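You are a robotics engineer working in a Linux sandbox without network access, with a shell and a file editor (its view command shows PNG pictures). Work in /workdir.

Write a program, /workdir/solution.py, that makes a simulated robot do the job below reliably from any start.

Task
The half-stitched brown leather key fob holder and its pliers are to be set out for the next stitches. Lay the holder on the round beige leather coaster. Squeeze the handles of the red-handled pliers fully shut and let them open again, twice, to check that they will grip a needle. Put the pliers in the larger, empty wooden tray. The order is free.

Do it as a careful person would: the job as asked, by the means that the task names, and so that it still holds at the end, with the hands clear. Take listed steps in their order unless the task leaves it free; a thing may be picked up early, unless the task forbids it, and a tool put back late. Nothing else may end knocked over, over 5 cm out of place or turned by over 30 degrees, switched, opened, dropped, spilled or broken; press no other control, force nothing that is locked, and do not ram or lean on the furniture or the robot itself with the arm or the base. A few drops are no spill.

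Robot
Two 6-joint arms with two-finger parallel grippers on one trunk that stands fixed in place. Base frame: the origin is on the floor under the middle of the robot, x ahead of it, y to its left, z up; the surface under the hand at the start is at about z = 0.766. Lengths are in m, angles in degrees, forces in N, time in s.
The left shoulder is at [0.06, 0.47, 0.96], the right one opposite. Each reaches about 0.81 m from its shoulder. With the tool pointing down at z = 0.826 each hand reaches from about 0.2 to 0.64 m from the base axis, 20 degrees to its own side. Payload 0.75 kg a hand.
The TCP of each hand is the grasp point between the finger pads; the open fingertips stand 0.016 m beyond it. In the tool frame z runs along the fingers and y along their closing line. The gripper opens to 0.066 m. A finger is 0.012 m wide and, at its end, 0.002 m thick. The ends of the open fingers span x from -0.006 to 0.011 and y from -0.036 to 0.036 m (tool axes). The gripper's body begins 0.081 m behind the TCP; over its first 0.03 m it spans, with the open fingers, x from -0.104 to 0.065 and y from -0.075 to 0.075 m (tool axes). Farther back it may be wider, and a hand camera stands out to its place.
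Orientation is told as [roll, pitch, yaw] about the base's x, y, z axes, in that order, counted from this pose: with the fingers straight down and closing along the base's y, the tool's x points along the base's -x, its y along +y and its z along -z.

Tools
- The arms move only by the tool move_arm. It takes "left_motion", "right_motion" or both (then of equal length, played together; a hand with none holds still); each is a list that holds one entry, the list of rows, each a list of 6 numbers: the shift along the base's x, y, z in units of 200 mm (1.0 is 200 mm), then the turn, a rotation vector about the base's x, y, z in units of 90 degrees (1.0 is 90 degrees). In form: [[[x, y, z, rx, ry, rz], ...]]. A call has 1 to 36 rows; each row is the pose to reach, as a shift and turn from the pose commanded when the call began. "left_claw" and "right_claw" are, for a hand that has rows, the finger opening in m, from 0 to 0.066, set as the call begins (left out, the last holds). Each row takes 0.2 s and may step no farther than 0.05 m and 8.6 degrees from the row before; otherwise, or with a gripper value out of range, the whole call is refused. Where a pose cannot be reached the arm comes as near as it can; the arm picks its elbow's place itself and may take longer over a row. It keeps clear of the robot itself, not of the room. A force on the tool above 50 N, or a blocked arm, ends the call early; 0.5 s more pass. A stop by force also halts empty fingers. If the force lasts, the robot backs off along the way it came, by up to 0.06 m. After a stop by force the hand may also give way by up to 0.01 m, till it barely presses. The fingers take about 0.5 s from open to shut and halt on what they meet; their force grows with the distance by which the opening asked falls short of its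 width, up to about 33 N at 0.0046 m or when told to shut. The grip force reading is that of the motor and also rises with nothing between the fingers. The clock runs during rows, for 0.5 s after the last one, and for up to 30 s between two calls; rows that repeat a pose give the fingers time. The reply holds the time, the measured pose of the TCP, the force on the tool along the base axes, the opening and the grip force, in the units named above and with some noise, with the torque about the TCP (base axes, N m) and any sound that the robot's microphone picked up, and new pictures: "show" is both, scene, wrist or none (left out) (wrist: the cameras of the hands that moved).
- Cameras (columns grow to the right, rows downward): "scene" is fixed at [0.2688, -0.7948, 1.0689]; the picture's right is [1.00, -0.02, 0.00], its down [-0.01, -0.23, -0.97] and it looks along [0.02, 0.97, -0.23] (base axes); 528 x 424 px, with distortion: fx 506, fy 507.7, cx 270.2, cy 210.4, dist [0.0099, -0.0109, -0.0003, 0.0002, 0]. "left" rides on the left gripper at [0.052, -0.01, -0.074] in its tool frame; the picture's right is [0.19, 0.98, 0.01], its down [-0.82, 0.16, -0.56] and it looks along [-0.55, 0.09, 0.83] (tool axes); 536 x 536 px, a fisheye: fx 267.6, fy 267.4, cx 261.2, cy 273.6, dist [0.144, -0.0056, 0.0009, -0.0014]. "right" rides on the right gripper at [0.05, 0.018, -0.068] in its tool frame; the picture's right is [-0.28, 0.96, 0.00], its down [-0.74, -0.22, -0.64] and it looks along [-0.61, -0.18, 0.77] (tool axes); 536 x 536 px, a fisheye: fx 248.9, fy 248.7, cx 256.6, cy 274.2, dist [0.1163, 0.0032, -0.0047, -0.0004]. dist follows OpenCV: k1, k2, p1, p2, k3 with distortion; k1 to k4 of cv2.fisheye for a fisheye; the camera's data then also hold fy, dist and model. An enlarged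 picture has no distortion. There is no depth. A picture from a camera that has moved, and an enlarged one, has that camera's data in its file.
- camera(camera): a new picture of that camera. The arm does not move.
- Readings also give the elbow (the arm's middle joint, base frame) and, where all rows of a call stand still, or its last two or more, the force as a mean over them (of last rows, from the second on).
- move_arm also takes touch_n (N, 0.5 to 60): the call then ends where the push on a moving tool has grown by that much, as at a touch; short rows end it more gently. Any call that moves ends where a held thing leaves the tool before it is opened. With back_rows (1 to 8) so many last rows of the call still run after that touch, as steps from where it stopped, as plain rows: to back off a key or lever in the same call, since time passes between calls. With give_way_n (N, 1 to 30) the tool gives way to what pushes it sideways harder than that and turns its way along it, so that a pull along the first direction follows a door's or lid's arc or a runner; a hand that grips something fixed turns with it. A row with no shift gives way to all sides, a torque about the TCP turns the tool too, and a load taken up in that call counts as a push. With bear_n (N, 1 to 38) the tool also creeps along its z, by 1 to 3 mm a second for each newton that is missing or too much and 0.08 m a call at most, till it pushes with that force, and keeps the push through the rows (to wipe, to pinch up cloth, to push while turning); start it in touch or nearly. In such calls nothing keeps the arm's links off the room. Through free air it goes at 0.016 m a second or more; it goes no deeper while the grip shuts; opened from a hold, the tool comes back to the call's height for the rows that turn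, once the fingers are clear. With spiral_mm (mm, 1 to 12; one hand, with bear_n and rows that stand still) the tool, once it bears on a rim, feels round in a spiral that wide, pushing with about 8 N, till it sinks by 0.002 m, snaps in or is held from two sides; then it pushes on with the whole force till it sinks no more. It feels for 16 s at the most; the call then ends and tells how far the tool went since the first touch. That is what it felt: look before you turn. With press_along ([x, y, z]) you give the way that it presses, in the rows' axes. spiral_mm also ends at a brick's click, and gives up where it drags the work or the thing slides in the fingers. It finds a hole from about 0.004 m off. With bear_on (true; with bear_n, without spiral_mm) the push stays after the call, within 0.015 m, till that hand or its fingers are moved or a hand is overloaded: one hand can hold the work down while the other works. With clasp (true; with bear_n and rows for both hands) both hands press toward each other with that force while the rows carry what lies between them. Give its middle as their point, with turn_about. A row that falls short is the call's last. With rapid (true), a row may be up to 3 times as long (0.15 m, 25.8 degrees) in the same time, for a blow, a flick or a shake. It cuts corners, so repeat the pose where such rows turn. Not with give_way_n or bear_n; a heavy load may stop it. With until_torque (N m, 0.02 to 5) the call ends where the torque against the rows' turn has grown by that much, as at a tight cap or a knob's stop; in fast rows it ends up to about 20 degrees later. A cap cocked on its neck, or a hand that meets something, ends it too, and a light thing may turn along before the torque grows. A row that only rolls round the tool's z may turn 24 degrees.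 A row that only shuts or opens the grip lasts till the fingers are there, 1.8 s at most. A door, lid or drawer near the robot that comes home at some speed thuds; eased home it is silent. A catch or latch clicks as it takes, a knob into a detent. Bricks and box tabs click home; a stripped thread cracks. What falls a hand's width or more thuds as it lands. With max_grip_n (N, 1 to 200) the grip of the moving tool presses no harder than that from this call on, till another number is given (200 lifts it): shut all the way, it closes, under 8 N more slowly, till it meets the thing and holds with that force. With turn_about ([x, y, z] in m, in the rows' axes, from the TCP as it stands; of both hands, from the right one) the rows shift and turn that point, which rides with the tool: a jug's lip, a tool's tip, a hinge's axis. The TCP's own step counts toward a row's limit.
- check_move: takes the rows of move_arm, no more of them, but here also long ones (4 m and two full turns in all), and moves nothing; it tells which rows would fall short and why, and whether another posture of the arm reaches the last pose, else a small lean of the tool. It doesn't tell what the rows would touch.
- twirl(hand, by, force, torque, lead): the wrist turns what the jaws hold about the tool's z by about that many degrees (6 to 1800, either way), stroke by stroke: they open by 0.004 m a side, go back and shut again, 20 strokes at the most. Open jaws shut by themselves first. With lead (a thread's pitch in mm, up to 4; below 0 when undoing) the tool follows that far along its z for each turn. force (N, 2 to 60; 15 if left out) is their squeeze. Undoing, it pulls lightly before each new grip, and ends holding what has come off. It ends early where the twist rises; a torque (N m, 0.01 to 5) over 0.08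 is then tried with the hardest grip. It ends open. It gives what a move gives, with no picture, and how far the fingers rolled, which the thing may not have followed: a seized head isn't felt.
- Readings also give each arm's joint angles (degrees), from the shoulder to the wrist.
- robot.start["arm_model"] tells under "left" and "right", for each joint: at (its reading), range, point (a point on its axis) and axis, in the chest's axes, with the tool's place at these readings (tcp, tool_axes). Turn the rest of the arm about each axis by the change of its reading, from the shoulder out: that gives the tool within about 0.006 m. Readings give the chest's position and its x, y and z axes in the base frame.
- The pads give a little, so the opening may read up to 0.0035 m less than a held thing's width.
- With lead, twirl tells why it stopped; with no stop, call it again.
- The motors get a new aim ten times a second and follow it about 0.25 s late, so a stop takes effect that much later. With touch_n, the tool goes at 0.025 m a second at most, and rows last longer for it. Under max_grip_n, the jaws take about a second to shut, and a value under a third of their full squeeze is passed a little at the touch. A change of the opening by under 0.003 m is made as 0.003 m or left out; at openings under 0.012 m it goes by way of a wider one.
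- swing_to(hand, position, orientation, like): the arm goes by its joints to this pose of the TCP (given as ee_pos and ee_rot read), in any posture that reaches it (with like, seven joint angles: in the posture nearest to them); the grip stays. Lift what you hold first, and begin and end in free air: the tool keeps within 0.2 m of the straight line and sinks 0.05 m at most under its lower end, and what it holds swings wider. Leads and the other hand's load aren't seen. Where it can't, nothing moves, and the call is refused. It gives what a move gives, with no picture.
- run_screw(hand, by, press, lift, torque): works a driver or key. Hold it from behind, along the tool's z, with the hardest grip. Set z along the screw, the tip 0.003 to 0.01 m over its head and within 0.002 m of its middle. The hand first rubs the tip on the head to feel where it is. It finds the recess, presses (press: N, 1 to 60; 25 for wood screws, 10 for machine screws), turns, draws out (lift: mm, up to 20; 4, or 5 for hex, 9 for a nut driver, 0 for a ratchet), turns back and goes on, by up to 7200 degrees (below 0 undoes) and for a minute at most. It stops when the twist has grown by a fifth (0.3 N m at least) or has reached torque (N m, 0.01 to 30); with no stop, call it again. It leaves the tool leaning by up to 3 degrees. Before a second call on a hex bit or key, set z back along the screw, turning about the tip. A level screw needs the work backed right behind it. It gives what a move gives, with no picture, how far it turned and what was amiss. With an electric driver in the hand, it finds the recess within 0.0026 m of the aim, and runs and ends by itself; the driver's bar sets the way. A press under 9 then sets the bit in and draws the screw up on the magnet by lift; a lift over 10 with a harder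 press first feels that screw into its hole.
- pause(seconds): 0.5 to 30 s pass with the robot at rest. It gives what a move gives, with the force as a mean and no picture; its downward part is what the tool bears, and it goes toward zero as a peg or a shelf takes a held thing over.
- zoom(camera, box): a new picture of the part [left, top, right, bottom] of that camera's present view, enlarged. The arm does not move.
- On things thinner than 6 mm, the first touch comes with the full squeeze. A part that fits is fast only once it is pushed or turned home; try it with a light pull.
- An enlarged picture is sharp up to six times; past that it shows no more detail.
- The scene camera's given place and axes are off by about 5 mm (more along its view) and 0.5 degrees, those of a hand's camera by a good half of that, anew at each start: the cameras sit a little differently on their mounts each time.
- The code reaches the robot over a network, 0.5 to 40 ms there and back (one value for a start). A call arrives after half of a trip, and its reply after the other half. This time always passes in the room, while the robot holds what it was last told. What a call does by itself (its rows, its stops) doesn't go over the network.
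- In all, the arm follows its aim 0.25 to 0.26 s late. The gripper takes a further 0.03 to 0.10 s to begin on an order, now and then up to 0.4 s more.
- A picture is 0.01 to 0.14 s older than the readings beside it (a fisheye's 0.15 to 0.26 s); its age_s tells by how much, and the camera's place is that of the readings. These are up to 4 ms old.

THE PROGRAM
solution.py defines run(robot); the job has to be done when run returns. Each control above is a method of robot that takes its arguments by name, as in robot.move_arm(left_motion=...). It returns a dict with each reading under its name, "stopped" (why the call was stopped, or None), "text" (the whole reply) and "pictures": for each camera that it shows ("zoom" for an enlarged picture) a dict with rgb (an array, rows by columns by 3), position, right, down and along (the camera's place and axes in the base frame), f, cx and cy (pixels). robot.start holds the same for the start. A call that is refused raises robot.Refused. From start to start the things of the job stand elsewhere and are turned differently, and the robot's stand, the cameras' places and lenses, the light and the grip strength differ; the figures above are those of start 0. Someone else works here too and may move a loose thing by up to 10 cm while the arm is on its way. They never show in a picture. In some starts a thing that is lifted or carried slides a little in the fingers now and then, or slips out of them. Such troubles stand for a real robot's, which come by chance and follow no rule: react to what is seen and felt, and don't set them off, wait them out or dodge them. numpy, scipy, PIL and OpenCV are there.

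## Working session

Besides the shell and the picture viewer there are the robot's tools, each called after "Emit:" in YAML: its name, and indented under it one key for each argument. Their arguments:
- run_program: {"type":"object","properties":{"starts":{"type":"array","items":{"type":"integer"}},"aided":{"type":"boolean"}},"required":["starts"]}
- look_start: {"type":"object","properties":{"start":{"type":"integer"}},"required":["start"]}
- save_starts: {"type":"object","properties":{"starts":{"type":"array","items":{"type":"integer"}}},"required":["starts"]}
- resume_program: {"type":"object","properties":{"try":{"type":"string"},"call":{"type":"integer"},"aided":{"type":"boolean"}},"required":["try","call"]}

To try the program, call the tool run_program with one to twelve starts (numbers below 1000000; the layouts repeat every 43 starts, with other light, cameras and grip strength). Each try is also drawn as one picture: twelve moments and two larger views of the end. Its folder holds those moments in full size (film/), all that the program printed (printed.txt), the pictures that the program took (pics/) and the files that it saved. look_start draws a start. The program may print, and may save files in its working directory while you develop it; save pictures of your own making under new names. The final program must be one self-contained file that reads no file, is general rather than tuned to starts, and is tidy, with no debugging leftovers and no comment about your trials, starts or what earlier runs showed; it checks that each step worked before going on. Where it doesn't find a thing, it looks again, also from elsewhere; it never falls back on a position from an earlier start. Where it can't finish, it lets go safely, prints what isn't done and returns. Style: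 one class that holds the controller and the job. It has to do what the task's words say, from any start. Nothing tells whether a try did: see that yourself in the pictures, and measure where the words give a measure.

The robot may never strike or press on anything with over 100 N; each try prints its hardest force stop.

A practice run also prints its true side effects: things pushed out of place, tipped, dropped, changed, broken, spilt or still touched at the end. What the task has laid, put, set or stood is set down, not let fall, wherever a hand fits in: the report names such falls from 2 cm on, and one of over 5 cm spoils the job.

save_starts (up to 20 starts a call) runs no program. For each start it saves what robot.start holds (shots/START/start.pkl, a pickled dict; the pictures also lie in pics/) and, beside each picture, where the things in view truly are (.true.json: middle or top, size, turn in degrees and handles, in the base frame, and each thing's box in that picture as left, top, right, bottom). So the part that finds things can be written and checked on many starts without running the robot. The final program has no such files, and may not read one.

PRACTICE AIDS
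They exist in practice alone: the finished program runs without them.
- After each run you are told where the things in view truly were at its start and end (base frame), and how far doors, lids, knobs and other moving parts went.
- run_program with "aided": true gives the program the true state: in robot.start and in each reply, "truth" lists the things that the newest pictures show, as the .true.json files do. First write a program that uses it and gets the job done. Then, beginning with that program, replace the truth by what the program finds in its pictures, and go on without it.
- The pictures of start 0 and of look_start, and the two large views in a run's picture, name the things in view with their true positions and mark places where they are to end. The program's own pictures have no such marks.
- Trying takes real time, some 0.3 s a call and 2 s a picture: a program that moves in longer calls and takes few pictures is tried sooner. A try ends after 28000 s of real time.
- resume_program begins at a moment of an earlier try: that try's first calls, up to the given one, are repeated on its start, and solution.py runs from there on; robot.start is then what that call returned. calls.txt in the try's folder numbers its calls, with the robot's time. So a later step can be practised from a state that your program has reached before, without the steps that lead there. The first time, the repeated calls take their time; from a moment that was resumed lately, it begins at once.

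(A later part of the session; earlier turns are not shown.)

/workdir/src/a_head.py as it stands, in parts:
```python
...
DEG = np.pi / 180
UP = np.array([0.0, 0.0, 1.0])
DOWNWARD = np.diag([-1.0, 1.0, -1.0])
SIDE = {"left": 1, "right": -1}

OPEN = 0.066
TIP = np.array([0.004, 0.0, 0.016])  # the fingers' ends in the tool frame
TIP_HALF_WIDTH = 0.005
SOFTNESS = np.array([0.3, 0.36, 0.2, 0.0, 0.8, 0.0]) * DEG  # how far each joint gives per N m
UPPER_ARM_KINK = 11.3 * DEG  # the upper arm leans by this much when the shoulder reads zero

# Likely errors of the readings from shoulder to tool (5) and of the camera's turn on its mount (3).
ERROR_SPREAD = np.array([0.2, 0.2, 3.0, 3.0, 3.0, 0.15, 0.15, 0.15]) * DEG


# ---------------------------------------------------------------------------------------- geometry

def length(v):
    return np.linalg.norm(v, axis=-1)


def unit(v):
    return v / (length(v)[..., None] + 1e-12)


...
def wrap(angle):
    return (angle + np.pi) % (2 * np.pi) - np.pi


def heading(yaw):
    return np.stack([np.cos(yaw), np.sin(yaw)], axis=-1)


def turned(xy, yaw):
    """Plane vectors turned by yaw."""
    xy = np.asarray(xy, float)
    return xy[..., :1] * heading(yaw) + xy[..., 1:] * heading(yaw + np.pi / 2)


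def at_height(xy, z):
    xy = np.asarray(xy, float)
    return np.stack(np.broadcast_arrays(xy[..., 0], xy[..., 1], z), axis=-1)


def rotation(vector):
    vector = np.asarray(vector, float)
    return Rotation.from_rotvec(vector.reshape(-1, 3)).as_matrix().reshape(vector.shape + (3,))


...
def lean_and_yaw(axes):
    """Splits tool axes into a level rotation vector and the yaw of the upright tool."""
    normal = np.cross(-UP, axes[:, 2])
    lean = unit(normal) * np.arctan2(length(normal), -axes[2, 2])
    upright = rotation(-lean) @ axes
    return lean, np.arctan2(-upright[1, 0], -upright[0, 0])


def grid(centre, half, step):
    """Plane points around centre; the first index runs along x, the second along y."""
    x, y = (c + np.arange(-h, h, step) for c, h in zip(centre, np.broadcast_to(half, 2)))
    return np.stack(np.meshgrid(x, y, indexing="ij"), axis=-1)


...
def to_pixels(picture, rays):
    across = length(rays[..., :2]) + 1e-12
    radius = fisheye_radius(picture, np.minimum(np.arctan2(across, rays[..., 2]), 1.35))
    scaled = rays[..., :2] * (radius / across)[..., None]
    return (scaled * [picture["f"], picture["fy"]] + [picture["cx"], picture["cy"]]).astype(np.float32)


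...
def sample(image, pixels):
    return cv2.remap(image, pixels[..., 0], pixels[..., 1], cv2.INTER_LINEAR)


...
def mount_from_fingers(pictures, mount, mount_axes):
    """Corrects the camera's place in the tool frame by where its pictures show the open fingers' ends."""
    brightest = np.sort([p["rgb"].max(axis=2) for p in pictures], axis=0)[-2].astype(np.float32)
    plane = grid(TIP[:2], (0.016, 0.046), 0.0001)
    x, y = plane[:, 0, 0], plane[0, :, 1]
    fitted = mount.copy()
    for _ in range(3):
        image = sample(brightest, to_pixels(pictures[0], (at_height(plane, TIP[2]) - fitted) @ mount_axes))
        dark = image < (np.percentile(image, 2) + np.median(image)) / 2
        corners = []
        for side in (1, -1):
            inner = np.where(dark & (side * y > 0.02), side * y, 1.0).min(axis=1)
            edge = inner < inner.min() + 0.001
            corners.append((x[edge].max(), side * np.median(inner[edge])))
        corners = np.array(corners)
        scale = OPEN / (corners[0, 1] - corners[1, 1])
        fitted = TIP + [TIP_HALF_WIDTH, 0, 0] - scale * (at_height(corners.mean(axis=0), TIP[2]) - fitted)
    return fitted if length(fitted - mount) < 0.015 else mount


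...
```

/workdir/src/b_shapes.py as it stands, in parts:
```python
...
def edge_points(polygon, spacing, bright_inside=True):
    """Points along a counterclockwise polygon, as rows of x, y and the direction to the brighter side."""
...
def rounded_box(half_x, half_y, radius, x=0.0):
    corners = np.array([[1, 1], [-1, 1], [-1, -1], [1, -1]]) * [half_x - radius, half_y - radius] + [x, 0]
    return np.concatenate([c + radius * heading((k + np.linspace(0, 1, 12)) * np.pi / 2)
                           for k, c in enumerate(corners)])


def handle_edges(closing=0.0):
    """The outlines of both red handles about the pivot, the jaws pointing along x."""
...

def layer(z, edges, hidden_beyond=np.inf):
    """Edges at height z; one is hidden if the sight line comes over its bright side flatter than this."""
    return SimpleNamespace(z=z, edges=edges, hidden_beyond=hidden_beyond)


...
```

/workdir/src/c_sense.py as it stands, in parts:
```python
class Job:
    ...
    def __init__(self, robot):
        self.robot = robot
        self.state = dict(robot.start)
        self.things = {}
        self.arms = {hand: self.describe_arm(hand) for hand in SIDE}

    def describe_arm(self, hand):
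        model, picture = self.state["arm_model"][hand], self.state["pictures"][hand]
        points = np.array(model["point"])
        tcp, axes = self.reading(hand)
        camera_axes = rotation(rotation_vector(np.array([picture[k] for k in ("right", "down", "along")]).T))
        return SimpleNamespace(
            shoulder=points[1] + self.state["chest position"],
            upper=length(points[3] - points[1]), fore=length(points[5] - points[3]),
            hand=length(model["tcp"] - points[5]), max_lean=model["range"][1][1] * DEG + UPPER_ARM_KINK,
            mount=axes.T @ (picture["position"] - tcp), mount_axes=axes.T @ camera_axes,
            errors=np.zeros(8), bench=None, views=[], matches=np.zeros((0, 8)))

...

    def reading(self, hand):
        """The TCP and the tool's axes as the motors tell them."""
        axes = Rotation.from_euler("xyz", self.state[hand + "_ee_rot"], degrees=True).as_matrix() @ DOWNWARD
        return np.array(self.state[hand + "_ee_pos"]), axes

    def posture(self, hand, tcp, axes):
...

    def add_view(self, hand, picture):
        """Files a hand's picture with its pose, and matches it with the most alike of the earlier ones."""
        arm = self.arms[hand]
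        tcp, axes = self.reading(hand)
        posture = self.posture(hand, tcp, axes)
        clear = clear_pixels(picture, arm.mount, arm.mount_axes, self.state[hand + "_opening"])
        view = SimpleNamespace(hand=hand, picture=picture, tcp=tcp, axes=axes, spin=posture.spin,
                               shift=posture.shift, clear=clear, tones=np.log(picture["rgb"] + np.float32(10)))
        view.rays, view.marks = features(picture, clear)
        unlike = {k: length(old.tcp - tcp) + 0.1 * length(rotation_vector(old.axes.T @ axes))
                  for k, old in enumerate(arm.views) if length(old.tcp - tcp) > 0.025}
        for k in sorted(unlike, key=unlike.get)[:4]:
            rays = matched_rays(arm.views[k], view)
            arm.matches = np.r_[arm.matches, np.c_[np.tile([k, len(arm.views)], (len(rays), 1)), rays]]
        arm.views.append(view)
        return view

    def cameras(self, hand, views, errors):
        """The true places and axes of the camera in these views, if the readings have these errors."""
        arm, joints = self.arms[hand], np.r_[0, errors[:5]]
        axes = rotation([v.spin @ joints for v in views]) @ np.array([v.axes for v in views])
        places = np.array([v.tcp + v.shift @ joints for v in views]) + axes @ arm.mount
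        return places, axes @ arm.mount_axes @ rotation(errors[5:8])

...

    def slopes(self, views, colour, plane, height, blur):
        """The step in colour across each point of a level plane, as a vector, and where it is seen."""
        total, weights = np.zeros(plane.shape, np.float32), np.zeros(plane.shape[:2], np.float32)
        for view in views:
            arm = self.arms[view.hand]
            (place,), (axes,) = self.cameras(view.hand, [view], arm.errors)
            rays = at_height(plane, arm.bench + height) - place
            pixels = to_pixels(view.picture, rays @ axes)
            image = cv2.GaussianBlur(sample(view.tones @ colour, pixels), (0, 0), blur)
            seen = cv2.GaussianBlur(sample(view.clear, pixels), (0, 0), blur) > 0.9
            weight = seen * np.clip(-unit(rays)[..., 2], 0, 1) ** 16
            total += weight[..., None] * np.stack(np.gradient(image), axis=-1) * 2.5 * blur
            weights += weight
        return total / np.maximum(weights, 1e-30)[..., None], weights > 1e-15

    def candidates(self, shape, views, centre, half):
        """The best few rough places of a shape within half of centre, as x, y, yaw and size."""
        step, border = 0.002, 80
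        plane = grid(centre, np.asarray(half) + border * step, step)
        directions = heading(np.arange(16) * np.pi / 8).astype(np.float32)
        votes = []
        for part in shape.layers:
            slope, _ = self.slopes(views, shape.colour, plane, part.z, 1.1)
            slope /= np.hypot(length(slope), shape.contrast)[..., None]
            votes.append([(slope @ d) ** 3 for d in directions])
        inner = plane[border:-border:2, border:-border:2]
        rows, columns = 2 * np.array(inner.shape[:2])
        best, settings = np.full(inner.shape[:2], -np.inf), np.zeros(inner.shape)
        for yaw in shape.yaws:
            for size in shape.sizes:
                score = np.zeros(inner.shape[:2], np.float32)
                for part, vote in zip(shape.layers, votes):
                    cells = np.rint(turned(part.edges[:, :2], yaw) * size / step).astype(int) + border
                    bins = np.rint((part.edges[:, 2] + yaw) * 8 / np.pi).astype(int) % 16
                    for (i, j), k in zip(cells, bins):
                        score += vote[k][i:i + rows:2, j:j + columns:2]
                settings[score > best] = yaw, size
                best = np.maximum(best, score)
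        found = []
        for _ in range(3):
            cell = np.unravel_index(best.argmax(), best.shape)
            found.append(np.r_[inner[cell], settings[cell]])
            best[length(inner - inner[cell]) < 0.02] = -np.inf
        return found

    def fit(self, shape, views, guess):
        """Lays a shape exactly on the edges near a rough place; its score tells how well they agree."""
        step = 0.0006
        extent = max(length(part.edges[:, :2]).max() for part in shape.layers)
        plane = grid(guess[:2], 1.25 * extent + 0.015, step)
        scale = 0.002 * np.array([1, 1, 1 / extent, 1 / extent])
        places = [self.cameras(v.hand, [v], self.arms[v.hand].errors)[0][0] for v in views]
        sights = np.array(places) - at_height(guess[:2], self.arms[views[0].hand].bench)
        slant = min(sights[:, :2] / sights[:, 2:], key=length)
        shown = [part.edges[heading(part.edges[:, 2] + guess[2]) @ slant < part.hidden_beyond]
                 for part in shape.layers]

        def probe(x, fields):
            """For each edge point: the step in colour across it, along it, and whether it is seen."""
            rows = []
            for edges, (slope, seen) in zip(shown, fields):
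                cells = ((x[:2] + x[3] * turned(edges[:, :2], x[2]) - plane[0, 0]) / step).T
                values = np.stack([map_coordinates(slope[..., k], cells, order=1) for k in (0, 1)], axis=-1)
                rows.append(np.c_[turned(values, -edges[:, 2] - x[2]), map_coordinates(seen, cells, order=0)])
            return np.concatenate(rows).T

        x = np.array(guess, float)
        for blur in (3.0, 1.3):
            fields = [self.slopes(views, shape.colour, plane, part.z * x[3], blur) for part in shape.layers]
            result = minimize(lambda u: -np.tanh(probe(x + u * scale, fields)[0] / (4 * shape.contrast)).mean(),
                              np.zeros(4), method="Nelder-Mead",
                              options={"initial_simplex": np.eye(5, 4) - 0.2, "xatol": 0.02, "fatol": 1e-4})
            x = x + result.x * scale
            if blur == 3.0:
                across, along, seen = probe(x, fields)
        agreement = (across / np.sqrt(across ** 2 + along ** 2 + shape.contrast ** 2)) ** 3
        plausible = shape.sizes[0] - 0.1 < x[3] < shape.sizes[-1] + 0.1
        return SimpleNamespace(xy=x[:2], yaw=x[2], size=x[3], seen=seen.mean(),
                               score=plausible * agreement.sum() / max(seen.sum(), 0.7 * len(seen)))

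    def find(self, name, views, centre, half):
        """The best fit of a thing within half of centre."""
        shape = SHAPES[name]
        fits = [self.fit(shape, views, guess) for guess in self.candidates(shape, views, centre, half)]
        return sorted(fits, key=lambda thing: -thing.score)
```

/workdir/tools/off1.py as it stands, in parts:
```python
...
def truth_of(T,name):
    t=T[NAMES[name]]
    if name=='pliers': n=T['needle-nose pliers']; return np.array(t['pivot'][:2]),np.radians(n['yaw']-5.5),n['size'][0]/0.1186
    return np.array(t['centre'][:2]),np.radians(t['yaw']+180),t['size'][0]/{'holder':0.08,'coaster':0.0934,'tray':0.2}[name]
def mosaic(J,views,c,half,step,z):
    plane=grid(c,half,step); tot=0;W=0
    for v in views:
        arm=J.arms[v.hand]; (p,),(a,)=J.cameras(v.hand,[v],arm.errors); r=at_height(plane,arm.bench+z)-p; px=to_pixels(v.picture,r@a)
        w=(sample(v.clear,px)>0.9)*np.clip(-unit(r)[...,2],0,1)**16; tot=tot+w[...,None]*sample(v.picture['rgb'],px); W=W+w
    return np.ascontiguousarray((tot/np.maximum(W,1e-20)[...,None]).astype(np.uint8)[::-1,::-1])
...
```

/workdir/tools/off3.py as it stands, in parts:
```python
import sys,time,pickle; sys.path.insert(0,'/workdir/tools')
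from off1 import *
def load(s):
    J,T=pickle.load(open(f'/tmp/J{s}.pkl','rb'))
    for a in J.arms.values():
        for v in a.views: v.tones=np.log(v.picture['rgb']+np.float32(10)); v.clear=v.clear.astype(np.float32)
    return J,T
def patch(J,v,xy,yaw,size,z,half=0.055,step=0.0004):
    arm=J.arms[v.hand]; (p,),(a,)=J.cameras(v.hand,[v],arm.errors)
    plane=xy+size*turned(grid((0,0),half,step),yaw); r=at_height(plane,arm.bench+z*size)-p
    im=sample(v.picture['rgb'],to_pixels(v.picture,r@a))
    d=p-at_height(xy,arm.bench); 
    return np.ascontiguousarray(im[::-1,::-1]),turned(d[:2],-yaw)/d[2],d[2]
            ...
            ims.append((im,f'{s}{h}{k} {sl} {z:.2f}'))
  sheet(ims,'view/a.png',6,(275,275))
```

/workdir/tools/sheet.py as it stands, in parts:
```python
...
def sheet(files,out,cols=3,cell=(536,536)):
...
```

```bash
cd /workdir && python3 - <<'EOF'
import re
s=open('src/a_head.py').read()
old=s[s.index("OPEN = 0.066"):s.index("# Likely errors")]
new='''OPEN = 0.066
TIP = np.array([0.004, 0.0, 0.016])  # the fingers' ends in the tool frame
TIP_HALF_WIDTH = 0.005
HULL = np.array([[x, side * y, z] for side in (1, -1)  # the gripper's outer corners in the tool frame
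                 for x, y, z in [(0.065, 0.03, -0.078), (0.0, 0.075, -0.081), (-0.125, 0.03, -0.095)]])
PLATE_FRONT, PLATE_TOP = 0.2, 0.84  # the plate that the arms stand on

UPPER_ARM_KINK = 11.3 * DEG  # the upper arm leans by this much when the shoulder reads zero
MAX_STRETCH = 0.601  # from shoulder to wrist
SOFTNESS = np.array([0.3, 0.36, 0.2, 0.0, 0.8, 0.0]) * DEG  # how far each joint gives per N m
# The friction of each joint in N m, going back and going forward: a constant, and a part per m of reach.
FRICTION = np.array([[-0.3, -0.85, -1.7, 0, -0.37, 0], [0.3, 0.6, 1.7, 0, 0.37, 0]])
FRICTION_PER_REACH = np.array([[0, -6.0, 0, 0, 0, 0], [0, 2.8, 0, 0, 0, 0]])
BRISK, CALM, GENTLE = 0.04, 0.018, 0.006  # the longest step of a row

'''
s=s.replace(old,new)
s=s.replace('''0.15, 0.15, 0.15]) * DEG
''','''0.15, 0.15, 0.15]) * DEG

# Where the left hand photographs the bench (the right one mirrors it): x, y, yaw and pitch in degrees.
SURVEY = np.array([[0.30, 0.40, 0, 0], [0.46, 0.36, 0, 0], [0.52, 0.16, -20, 10],
                   [0.40, 0.02, -35, 15], [0.30, 0.06, 0, -5], [0.33, 0.24, 20, -5]])
WORK_CENTRE, WORK_HALF = (0.48, 0.0), (0.33, 0.54)
PARK = (0.27, 0.42)
HIGH, HOVER = 0.2, 0.11  # heights of the tips over the bench: clear of everything, and for a look at one thing
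''')
s=s.replace('''def grid(centre''','''def combinations(*choices):
    return np.stack(np.meshgrid(*choices, indexing="ij"), axis=-1).reshape(-1, len(choices))


def grid(centre''')
s=s.replace('''    normal = np.cross(-UP, axes[:, 2])
    lean = unit(normal) * np.arctan2(length(normal), -axes[2, 2])
    upright = rotation(-lean) @ axes
    return lean, np.arctan2(-upright[1, 0], -upright[0, 0])''','''    normal = np.cross(-UP, axes[..., 2])
    lean = unit(normal) * np.arctan2(length(normal), -axes[..., 2, 2])[..., None]
    upright = rotation(-lean) @ axes
    return lean, np.arctan2(-upright[..., 1, 0], -upright[..., 0, 0])''')
open('src/a_head.py','w').write(s)

s=open('src/b_shapes.py').read()
s=s[:s.index("def layer(")]+'''def layer(z, edges, shown=(-np.inf, np.inf)):
    """Edges at height z; each shows while the camera's slant toward its bright side is in this range."""
    return SimpleNamespace(z=z, edges=edges, shown=shown)


LIGHTNESS = np.float32([0.0, 1.0, 0.0])  # weights of the logarithms of red, green and blue
REDNESS = np.float32([1.0, -1.6, 0.6])
HANDLE_RADIUS = 0.0042
HANDLE_TRAVEL = 11 * DEG
COASTER_RADIUS, COASTER_TOP = 0.0467, 0.0035
TRAY_INSIDE, TRAY_WALL, TRAY_FLOOR, TRAY_RIM = np.array([0.094, 0.064]), 0.006, 0.005, 0.025
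FLANGE = np.array([[39.5, 18], [23, 27.5], [-31, 27.5], [-39.5, 17],
                   [-39.5, -17], [-31, -27.5], [23, -27.5], [39.5, -18]]) / 1000

# Each thing at size 1: the edges it is known by, the yaws and sizes to try, the score that proves it,
# and the corners of the ground that it covers.
SHAPES = {
    "pliers": SimpleNamespace(
        layers=[layer(HANDLE_RADIUS, handle_edges())],
        colour=REDNESS, contrast=0.3, yaws=np.arange(0, 360, 6) * DEG, sizes=(0.96, 1.04, 1.12), sure=0.55,
        outline=np.array([[0.03, 0], [-0.055, 0.026], [-0.089, 0.025], [-0.089, -0.025], [-0.055, -0.026]])),
    "holder": SimpleNamespace(
        layers=[layer(0.0193, edge_points(rounded_box(0.0084, 0.0135, 0.005, -0.0145), 0.002, False)),
                layer(0.0102, edge_points(rounded_box(0.0313, 0.0213, 0.009, 0.0026), 0.003), (-np.inf, 0.2)),
                layer(0.0015, edge_points(FLANGE, 0.007, False), (-0.1, np.inf))],
        colour=LIGHTNESS, contrast=0.2, yaws=np.arange(0, 360, 10) * DEG, sizes=(0.97, 1.09), sure=0.5,
        outline=FLANGE),
    "coaster": SimpleNamespace(
        layers=[layer(COASTER_TOP, edge_points(rounded_box(*[COASTER_RADIUS] * 3), 0.004))],
        colour=LIGHTNESS, contrast=0.06, yaws=[0.0], sizes=np.arange(0.9, 1.2, 0.04), sure=0.6,
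        outline=COASTER_RADIUS * heading(np.arange(12) * 30 * DEG)),
    "tray": SimpleNamespace(
        layers=[layer(TRAY_RIM, np.r_[edge_points(rounded_box(*TRAY_INSIDE, 0.001), 0.008, False),
                                      edge_points(rounded_box(*TRAY_INSIDE + TRAY_WALL, 0.002), 0.016)])],
        colour=LIGHTNESS, contrast=0.06, yaws=np.arange(0, 180, 3) * DEG, sizes=np.arange(0.87, 1.2, 0.04), sure=0.6,
        outline=(TRAY_INSIDE + TRAY_WALL) * np.array([[1, 1], [-1, 1], [-1, -1], [1, -1]])),
}
'''
open('src/b_shapes.py','w').write(s)

s=open('src/c_sense.py').read()
s=s.replace('''        self.things = {}
''','''        self.squeezes = 0
''')
s=s.replace("errors=np.zeros(8), bench=None, views=[], matches=np.zeros((0, 8)))","errors=np.zeros(8), bench=None, views=[], overview=[], matches=np.zeros((0, 8)), things={})")
s=s.replace('''    def reading(self, hand):
        """The TCP and the tool's axes as the motors tell them."""
        axes = Rotation.from_euler("xyz", self.state[hand + "_ee_rot"], degrees=True).as_matrix() @ DOWNWARD
        return np.array(self.state[hand + "_ee_pos"]), axes
''','''    def reading(self, hand, state=None):
        """The TCP and the tool's axes as the motors tell them."""
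        state = state or self.state
        axes = Rotation.from_euler("xyz", state[hand + "_ee_rot"], degrees=True).as_matrix() @ DOWNWARD
        return np.array(state[hand + "_ee_pos"]), axes
''')
s=s.replace('''    def add_view(self, hand, picture):
        """Files a hand's picture with its pose, and matches it with the most alike of the earlier ones."""
        arm = self.arms[hand]
        tcp, axes = self.reading(hand)
''','''    def add_view(self, hand, shot):
        """Files a hand's picture with its pose, and matches it with the most alike of the earlier ones."""
        arm, picture = self.arms[hand], shot["pictures"][hand]
        tcp, axes = self.reading(hand, shot)
''').replace('''arm.mount_axes, self.state[hand + "_opening"])''','''arm.mount_axes, shot[hand + "_opening"])''')
s=s.replace("def candidates(self, shape, views, centre, half):","def candidates(self, shape, views, centre, half, lift):").replace("plane, part.z, 1.1)","plane, lift + part.z, 1.1)")
s=s.replace("def fit(self, shape, views, guess):","def fit(self, shape, views, guess, lift):").replace("plane, part.z * x[3], blur)","plane, lift + part.z * x[3], blur)")
s=s.replace('''        shown = [part.edges[heading(part.edges[:, 2] + guess[2]) @ slant < part.hidden_beyond]
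''','''        shown = [part.edges[np.digitize(heading(part.edges[:, 2] + guess[2]) @ slant, part.shown) == 1]
''')
s=s.replace("size=x[3], seen=seen.mean(),","size=x[3], lift=lift, seen=seen.mean(),")
s=s[:s.index("    def find(")]+'''    def find(self, name, views, centre, half, lift=0.0):
        """The best fit of a thing that lies within half of centre, and by lift over the bench."""
        guesses = self.candidates(SHAPES[name], views, centre, half, lift)
        return max((self.fit(SHAPES[name], views, guess, lift) for guess in guesses), key=lambda thing: thing.score)
'''
open('src/c_sense.py','w').write(s)
EOF
cat src/a_head.py src/b_shapes.py src/c_sense.py > tools/core.py
cat > tools/off5.py <<'EOF'
import sys; sys.path.insert(0,'/workdir/tools')
from off3 import *
name=sys.argv[1]
for s in sys.argv[2:]:
    J,T=load(s); xy,yaw,sz=truth_of(T,name)
    for h in SIDE:
        arm=J.arms[h]; V=arm.views[:6]; sh=SHAPES[name]
        F=sorted([J.fit(sh,V,g,0) for g in J.candidates(sh,V,WORK_CENTRE,WORK_HALF,0)],key=lambda f:-f.score); f=F[0]
        print(s,h,np.array([g.score for g in F]),(f.xy-xy)*1000,round(wrap(f.yaw-yaw)/DEG,1),round(f.size/sz,3))
        o=[]
        for k,v in enumerate(arm.views):
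            g=J.find(name,[v],xy,0.13); d=length(g.xy-f.xy)
            if g.score>0.25: o.append(f'{g.score:.2f}'+(f'({d*1000:.0f},{wrap(g.yaw-yaw)/DEG:.0f},{g.size/sz:.2f})' if d<0.02 else '!'))
        print('    ',' '.join(o))
EOF
OMP_NUM_THREADS=1 python3 tools/off5.py holder 1 7 > /tmp/a.txt & OMP_NUM_THREADS=1 python3 tools/off5.py holder 10 14; wait; cat /tmp/a.txt
```

```text
10 left [0.64 0.35 0.33] [3.56 4.45] 3.1 0.984
     0.65(1,4,0.99) 0.55(1,3,1.02) 0.63(1,4,0.99) 0.53(7,3,0.85) 0.66(1,3,0.98)
10 right [0.55 0.32 0.  ] [-3.54  6.54] 1.8 1.023
     0.70(1,2,0.99) 0.67(1,3,1.00) 0.71(0,2,1.01) 0.70(2,3,1.03) 0.67(1,2,1.00) 0.66(1,2,0.99) 0.57(2,5,1.01) 0.40(3,22,0.81) 0.70(1,1,0.99)
14 left [0.23 0.   0.  ] [188.99  17.79] -35.8 1.154
     0.45! 0.59! 0.42! 0.33! 0.56! 0.65! 0.64! 0.62! 0.64! 0.60! 0.61! 0.58! 0.61! 0.26! 0.54!
14 right [0.64 0.41 0.39] [14.46 -2.74] -2.9 1.01
     0.81(1,1,1.01) 0.69(1,1,1.00) 0.73(1,0,1.00) 0.72(1,-0,1.02) 0.80(1,0,1.03) 0.62(1,1,1.03) 0.43(1,7,0.97) 0.26(16,-107,0.92) 0.69(1,0,1.01) 0.76(0,-0,1.00) 0.76(1,-1,1.00) 0.58(1,-1,0.97)
1 left [0.65 0.33 0.  ] [12.74 17.33] 2.9 0.966
     0.68(0,3,0.99) 0.65(1,3,0.99) 0.51(1,3,0.96) 0.70(0,3,0.98) 0.73(1,1,1.01) 0.60(3,1,1.02) 0.66(3,1,1.01) 0.51(4,0,1.03) 0.65(3,1,1.01) 0.45(17,174,0.97) 0.63(3,1,1.00) 0.28! 0.69(2,2,1.00) 0.64(1,3,0.98)
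1 right [0.69 0.37 0.24] [9.81 3.35] -0.7 0.998
     0.69(0,-1,1.00) 0.60(18,1,0.97) 0.60(8,-1,0.98) 0.58(11,1,0.99)
7 left [0.68 0.36 0.35] [-11.47  -2.31] 0.6 0.991
     0.67(0,-0,0.99) 0.66(0,0,0.99) 0.67(1,1,0.99) 0.59(0,-0,1.00) 0.61(1,0,1.00) 0.71(2,0,1.00) 0.72(2,1,1.00) 0.28! 0.66(1,1,0.99) 0.66(2,2,0.99) 0.49(0,0,1.00) 0.70(0,1,1.00) 0.62(1,0,0.98) 0.27! 0.55(2,-1,1.01) 0.57(1,-0,0.99) 0.64(1,0,0.99)
7 right [0.75 0.33 0.  ] [ 7.66 -6.26] -0.6 1.001
     0.33! 0.77(0,-0,1.00) 0.68(1,0,1.00) 0.77(1,-0,1.01) 0.76(1,0,1.01) 0.79(1,-1,1.01) 0.76(1,0,1.04) 0.32! 0.69(1,1,0.99) 0.67(1,4,1.03) 0.61(0,-0,1.00) 0.70(1,0,1.01) 0.73(2,-0,1.01) 0.35! 0.79(1,-0,1.00) 0.78(2,-0,1.00) 0.76(2,0,1.00)
```

```bash
cd /workdir && python3 - <<'EOF'
s=open('src/c_sense.py').read()
a=s.index("    def slopes("); b=s.index("        inner = plane[border")
s=s[:a]+'''    def slopes(self, views, colour, plane, height, blur):
        """For each point of a level plane: the step in colour across it, if it is seen, and the camera's slant."""
        total, weights = np.zeros(plane.shape[:2] + (4,), np.float32), np.zeros(plane.shape[:2], np.float32)
        for view in views:
            arm = self.arms[view.hand]
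            (place,), (axes,) = self.cameras(view.hand, [view], arm.errors)
            rays = at_height(plane, arm.bench + height) - place
            pixels = to_pixels(view.picture, rays @ axes)
            image = cv2.GaussianBlur(sample(view.tones @ colour, pixels), (0, 0), blur)
            seen = cv2.GaussianBlur(sample(view.clear, pixels), (0, 0), blur) > 0.9
            weight = seen * np.clip(-unit(rays)[..., 2], 0, 1) ** 16
            total += weight[..., None] * np.dstack([*np.gradient(image * 2.5 * blur), rays[..., :2] / rays[..., 2:]])
            weights += weight
        total /= np.maximum(weights, 1e-30)[..., None]
        return total[..., :2], weights > 1e-15, total[..., 2:]

    def candidates(self, shape, views, centre, half, lift):
        """The best few rough places of a shape within half of centre, as x, y, yaw and size."""
        step, border = 0.002, 80
        plane = grid(centre, np.asarray(half) + border * step, step)
        directions = heading(np.arange(16) * np.pi / 8).astype(np.float32)
        votes = []
        for part in shape.layers:
            slope, _, slant = self.slopes(views, shape.colour, plane, lift + part.z, 1.1)
            slope = slope / np.hypot(length(slope), shape.contrast)[..., None]
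            votes.append([(slope @ d) ** 3 * (np.digitize(slant @ d, part.shown) == 1) for d in directions])
'''+s[b:]
s=s.replace("for edges, (slope, seen) in zip(shown, fields):","for edges, (slope, seen, _) in zip(shown, fields):")
s=s.replace("        for _ in range(3):\n            cell","        for _ in range(2 + len(views)):\n            cell")
open('src/c_sense.py','w').write(s)
EOF
cat src/a_head.py src/b_shapes.py src/c_sense.py > tools/core.py
time (OMP_NUM_THREADS=1 python3 tools/off5.py holder 1 7 > /tmp/a.txt & OMP_NUM_THREADS=1 python3 tools/off5.py holder 10 14; wait; cat /tmp/a.txt)
```

```text
10 left [0.65 0.4  0.35 0.31 0.25 0.25 0.   0.  ] [3.97 4.27] 3.3 0.988
     0.65(0,4,0.99) 0.55(1,3,1.02) 0.28! 0.63(0,4,0.99) 0.71(1,3,0.99) 0.66(1,3,0.98)
10 right [0.55 0.33 0.31 0.3  0.29 0.26 0.   0.  ] [-3.54  6.54] 1.8 1.023
     0.70(1,2,0.99) 0.67(1,3,1.00) 0.71(0,2,1.01) 0.70(2,3,1.03) 0.67(1,2,1.00) 0.66(1,2,0.99) 0.57(2,5,1.01) 0.40(3,22,0.81) 0.28! 0.70(1,1,0.99)
14 left [0.3  0.29 0.29 0.28 0.2  0.   0.   0.  ] [171.2  151.58] 81.0 0.927
     0.45! 0.59! 0.42! 0.33! 0.56! 0.65! 0.64! 0.62! 0.64! 0.60! 0.61! 0.58! 0.61! 0.26! 0.54!
14 right [0.64 0.39 0.39 0.37 0.33 0.32 0.32 0.  ] [14.46 -2.74] -2.9 1.01
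     0.81(1,1,1.01) 0.69(1,1,1.00) 0.73(1,0,1.00) 0.72(1,-0,1.01) 0.80(1,0,1.03) 0.61(2,0,1.04) 0.43(1,7,0.97) 0.37(3,5,0.91) 0.26(16,-107,0.92) 0.69(1,0,1.01) 0.25! 0.76(0,-0,1.00) 0.76(1,-1,1.00) 0.58(1,-1,0.97)
1 left [0.69 0.4  0.33 0.29 0.   0.   0.   0.  ] [12.78 17.3 ] 2.9 0.967
     0.68(0,3,0.99) 0.65(1,3,0.99) 0.51(1,3,0.96) 0.70(0,3,0.98) 0.73(1,1,1.01) 0.60(3,1,1.02) 0.65(3,1,1.02) 0.55(2,2,1.01) 0.65(3,1,1.01) 0.52(4,-0,1.01) 0.63(3,1,1.00) 0.28! 0.69(2,2,1.00) 0.64(1,3,0.98)
1 right [0.69 0.37 0.32 0.31 0.24 0.24 0.23 0.  ] [9.81 3.35] -0.7 0.998
     0.69(0,-1,1.00) 0.64(18,3,0.98) 0.59(9,0,0.97) 0.58(11,1,0.99)
7 left [0.68 0.36 0.35 0.31 0.27 0.27 0.22 0.  ] [-11.47  -2.31] 0.6 0.991
     0.33! 0.67(0,0,0.98) 0.66(0,0,0.99) 0.28! 0.67(1,1,0.99) 0.59(0,-0,1.00) 0.61(1,0,1.00) 0.71(2,0,1.00) 0.72(2,1,1.00) 0.32! 0.66(1,1,0.99) 0.66(2,2,0.99) 0.49(0,0,1.00) 0.70(0,1,1.00) 0.62(1,0,0.98) 0.27! 0.55(2,-1,1.01) 0.57(1,-0,0.99) 0.64(1,0,0.99)
7 right [0.75 0.43 0.36 0.33 0.32 0.26 0.   0.  ] [ 7.66 -6.26] -0.6 1.001
     0.33! 0.77(0,-0,1.00) 0.68(1,0,1.00) 0.77(1,-0,1.01) 0.76(1,0,1.01) 0.79(1,-1,1.02) 0.76(1,0,1.04) 0.31! 0.66(1,1,0.99) 0.65(1,4,1.03) 0.61(0,-0,1.00) 0.70(1,0,1.01) 0.73(2,-0,1.01) 0.35! 0.79(1,-0,1.00) 0.78(2,-0,1.00) 0.76(2,0,1.00)
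real	0m56.624s
user	1m50.431s
sys	0m1.519s
```

```bash
cd /workdir && cat > /tmp/v.py <<'EOF'
import sys; sys.path.insert(0,'/workdir/tools')
from off3 import *
J,T=load(14); xy,yaw,sz=truth_of(T,'holder'); arm=J.arms['left']; ims=[]
for k,v in enumerate(arm.views[:6]):
    im,sl,z=patch(J,v,xy,yaw,sz,0.01); g=J.find('holder',[v],xy,0.03); ims.append((im,f'{k} {sl} {z:.2f} score {g.score:.2f}'))
ims.append((mosaic(J,arm.views[:6],xy,0.055,0.0004,0.01),'blend'))
print(J.fit(SHAPES['holder'],arm.views[:6],np.r_[J.find('holder',arm.views[6:],xy,0.03).xy,yaw,sz],0))
sheet(ims,'view/a.png',4,(275,275))
EOF
OMP_NUM_THREADS=1 python3 /tmp/v.py
```

```text
namespace(xy=array([0.59, 0.07]), yaw=np.float64(0.6944808865270335), size=np.float64(0.9571286731163808), lift=0, seen=np.float64(1.0), score=np.float64(0.4975216038236886))
```

View /workdir/view/a.png

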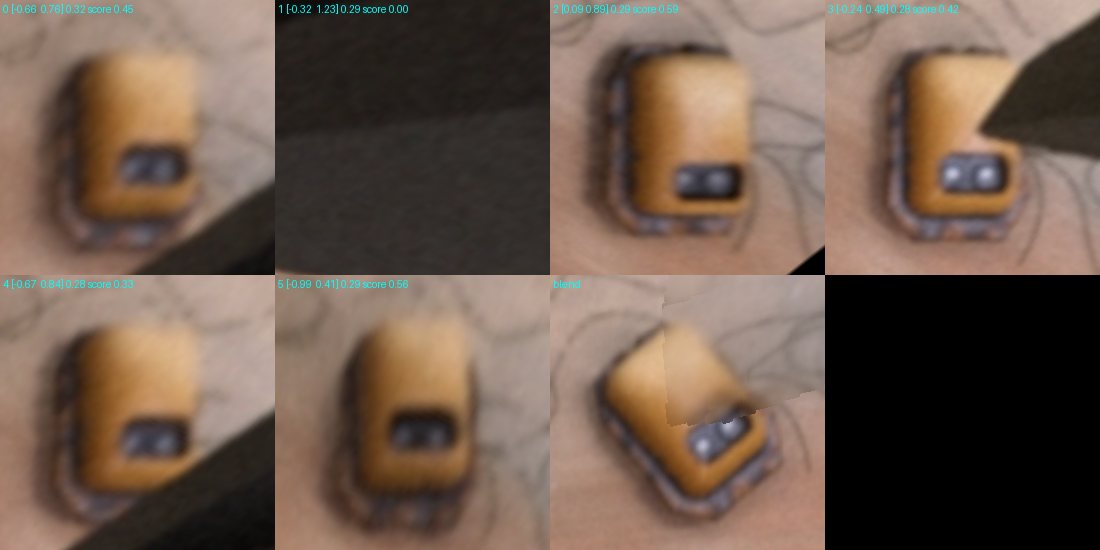

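```bash
cd /workdir && python3 - <<'EOF'
s=open('src/c_sense.py').read()
s=s.replace("plane[border:-border:2, border:-border:2]","plane[border:-border, border:-border]").replace("rows, columns = 2 * np.array(inner.shape[:2])","rows, columns = inner.shape[:2]").replace("[i:i + rows:2, j:j + columns:2]","[i:i + rows, j:j + columns]")
s=s.replace('''        best, settings = np.full(inner.shape[:2], -np.inf), np.zeros(inner.shape)
        for yaw in shape.yaws:
            for size in shape.sizes:
                score = np.zeros(inner.shape[:2], np.float32)
                for part, vote in zip(shape.layers, votes):
                    cells = np.rint(turned(part.edges[:, :2], yaw) * size / step).astype(int) + border
                    bins = np.rint((part.edges[:, 2] + yaw) * 8 / np.pi).astype(int) % 16
                    for (i, j), k in zip(cells, bins):
                        score += vote[k][i:i + rows, j:j + columns]
                settings[score > best] = yaw, size
                best = np.maximum(best, score)
''','''        settings = combinations(shape.yaws, shape.sizes)
        best, winner = np.full((rows, columns), -np.inf, np.float32), np.zeros((rows, columns), int)
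        for index, (yaw, size) in enumerate(settings):
            score = np.zeros_like(best)
            for part, vote in zip(shape.layers, votes):
                cells = np.rint(turned(part.edges[:, :2], yaw) * size / step).astype(int) + border
                bins = np.rint((part.edges[:, 2] + yaw) * 8 / np.pi).astype(int) % 16
                for (i, j), k in zip(cells, bins):
                    score += vote[k][i:i + rows, j:j + columns]
            winner[score > best] = index
            best = np.maximum(best, score)
''').replace("np.r_[inner[cell], settings[cell]]","np.r_[inner[cell], settings[winner[cell]]]")
open('src/c_sense.py','w').write(s)
EOF
cat src/a_head.py src/b_shapes.py src/c_sense.py > tools/core.py
cat > /tmp/v.py <<'EOF'
import sys; sys.path.insert(0,'/workdir/tools')
from off3 import *
for s in sys.argv[1:]:
  J,T=load(s)
  for h in SIDE:
    for name,sh in SHAPES.items():
        xy,yaw,sz=truth_of(T,name); V=J.arms[h].views[:6]; t=time.time(); C=J.candidates(sh,V,WORK_CENTRE,WORK_HALF,0); t1=time.time()-t
        F=[J.fit(sh,V,g,0) for g in C]
        print(s,h,name,' '.join(f'{f.score:.2f}'+(f'*({wrap(f.yaw-yaw)/DEG:.0f})' if length(f.xy-xy)<0.035 else '') for f in F),round(t1,1),round(time.time()-t,1))
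EOF
OMP_NUM_THREADS=1 python3 /tmp/v.py 1 7 > /tmp/a.txt & OMP_NUM_THREADS=1 python3 /tmp/v.py 10 14; wait; cat /tmp/a.txt
```

```text
10 left pliers 0.72*(1) 0.42 0.37 0.36 0.72*(1) 0.72*(1) 0.39 0.72*(1) 1.3 3.9
10 left holder 0.64*(3) 0.33 0.40*(-176) 0.31 0.00 0.00 0.00 0.25 2.3 4.9
10 left coaster 0.94*(149) 0.47 0.38 0.36 0.34 0.29 0.29 0.32 0.7 1.6
10 left tray 0.35 0.37 0.34 0.35 0.32 0.31 0.34 0.32 3.5 8.5
10 right pliers 0.72*(1) 0.43 0.38 0.38 0.36 0.72*(1) 0.72*(1) 0.72*(1) 1.4 4.2
10 right holder 0.55*(2) 0.33*(-178) 0.00 0.18 0.30*(-90) 0.31 0.25 0.26 2.3 5.0
10 right coaster 0.93*(149) 0.54 0.37 0.32 0.34 0.33 0.34 0.30 0.7 1.6
10 right tray 0.85*(0) 0.60*(0) 0.56*(0) 0.60*(0) 0.85*(0) 0.41 0.41 0.85*(0) 3.6 8.6
14 left pliers 0.72*(0) 0.42 0.38 0.37 0.72*(-0) 0.72*(0) 0.42 0.72*(-0) 1.4 4.1
14 left holder 0.50*(-0) 0.00 0.27 0.30 0.00 0.29 0.29 0.20 2.3 4.9
14 left coaster 0.95*(57) 0.46 0.39 0.00 0.43 0.38 0.38 0.36 0.6 1.6
14 left tray 0.28 0.18 0.28 0.29 0.25 0.24 0.24 0.20 3.4 8.2
14 right pliers 0.77*(-1) 0.45 0.40 0.39 0.46 0.77*(-1) 0.77*(-0) 0.77*(-1) 1.4 4.2
14 right holder 0.64*(-3) 0.39 0.39*(-177) 0.39 0.32 0.33 0.00 0.32 2.1 4.7
14 right coaster 0.95*(51) 0.71 0.58 0.43 0.39 0.41 0.36 0.43 0.6 1.6
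14 right tray 0.94*(180) 0.60*(180) 0.63*(180) 0.45*(180) 0.42 0.49*(-180) 0.42 0.41 3.5 8.5
1 left pliers 0.83*(1) 0.49 0.44 0.44 0.83*(1) 0.83*(1) 0.83*(1) 0.43 1.4 4.2
1 left holder 0.69*(3) 0.41*(-172) 0.00 0.00 0.33 0.00 0.00 0.00 2.3 4.9
1 left coaster 0.93*(-103) 0.50 0.40 0.37 0.38 0.32 0.33 0.32 0.7 1.8
1 left tray 0.80*(2) 0.58*(1) 0.46*(1) 0.46 0.40 0.43 0.41*(1) 0.42 3.6 8.6
1 right pliers 0.53*(-0) 0.30 0.30 0.53*(-0) 0.29 0.26 0.53*(-0) 0.53*(-0) 1.3 4.2
1 right holder 0.69*(-1) 0.37*(-162) 0.00 0.24 0.28 0.32*(104) 0.24*(-82) 0.24 2.4 5.0
1 right coaster 0.37 0.43 0.36 0.32 0.33 0.32 0.35 0.31 0.7 1.7
1 right tray 0.68*(0) 0.51*(0) 0.52*(0) 0.46*(0) 0.49*(-0) 0.45*(0) 0.45 0.39 3.5 8.3
7 left pliers 0.70*(0) 0.41 0.35 0.36 0.70*(0) 0.70*(0) 0.41 0.70*(0) 1.3 4.2
7 left holder 0.68*(1) 0.36 0.31 0.35 0.27*(-90) 0.32 0.36 0.27*(-177) 2.2 4.8
7 left coaster 0.96*(100) 0.41 0.39 0.00 0.36 0.37 0.35 0.40 0.7 1.7
7 left tray 0.82*(-0) 0.62*(-0) 0.55*(-0) 0.47 0.62*(-0) 0.56*(-0) 0.43*(-1) 0.61*(-0) 3.5 8.1
7 right pliers 0.67*(-1) 0.40 0.35 0.35 0.67*(-1) 0.67*(-1) 0.40 0.67*(-1) 1.2 3.9
7 right holder 0.75*(-1) 0.40*(-179) 0.38 0.00 0.33 0.00 0.33 0.00*(-87) 2.2 4.6
7 right coaster 0.96*(99) 0.94 0.46 0.42 0.44 0.54 0.38 0.35 0.6 1.6
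7 right tray 0.92*(-1) 0.61*(-0) 0.64*(-1) 0.61*(-1) 0.63*(-1) 0.37 0.61*(-0) 0.40 3.4 7.8
```

```bash
cd /workdir && cat > /tmp/v.py <<'EOF'
import sys; sys.path.insert(0,'/workdir/tools')
from off3 import *
ims=[]
for s in (7,14):
    J,T=load(s); sh=SHAPES['coaster']; V=J.arms['right'].views[:6]
    for g in J.candidates(sh,V,WORK_CENTRE,WORK_HALF,0)[:3]:
        f=J.fit(sh,V,g,0); print(s,f); ims.append((mosaic(J,V,f.xy,0.12,0.0007,0.003),f'{s} {f.xy} {f.score:.2f} {f.size:.2f}'))
sheet(ims,'view/a.png',3,(343,343))
EOF
OMP_NUM_THREADS=1 python3 /tmp/v.py
```

```text
7 namespace(xy=array([0.3 , 0.12]), yaw=np.float64(-0.06818809663100392), size=np.float64(0.9596668298770553), lift=0, seen=np.float64(1.0), score=np.float64(0.9596047115723298))
7 namespace(xy=array([ 0.67, -0.38]), yaw=np.float64(-0.019159446414501718), size=np.float64(0.9261311692423014), lift=0, seen=np.float64(1.0), score=np.float64(0.936999750798229))
7 namespace(xy=array([ 0.8 , -0.53]), yaw=np.float64(-0.006376058585973149), size=np.float64(0.9747392706731488), lift=0, seen=np.float64(1.0), score=np.float64(0.45729612863276464))
14 namespace(xy=array([0.43, 0.14]), yaw=np.float64(-0.08205344061098115), size=np.float64(0.9741920075436536), lift=0, seen=np.float64(0.8082191780821918), score=np.float64(0.9531720478648641))
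14 namespace(xy=array([ 0.77, -0.32]), yaw=np.float64(-0.011756602260527988), size=np.float64(0.9323326890628184), lift=0, seen=np.float64(1.0), score=np.float64(0.713613464916759))
14 namespace(xy=array([ 0.68, -0.36]), yaw=np.float64(-0.0302808464754103), size=np.float64(0.9036039951812204), lift=0, seen=np.float64(1.0), score=np.float64(0.5773354670171866))
```

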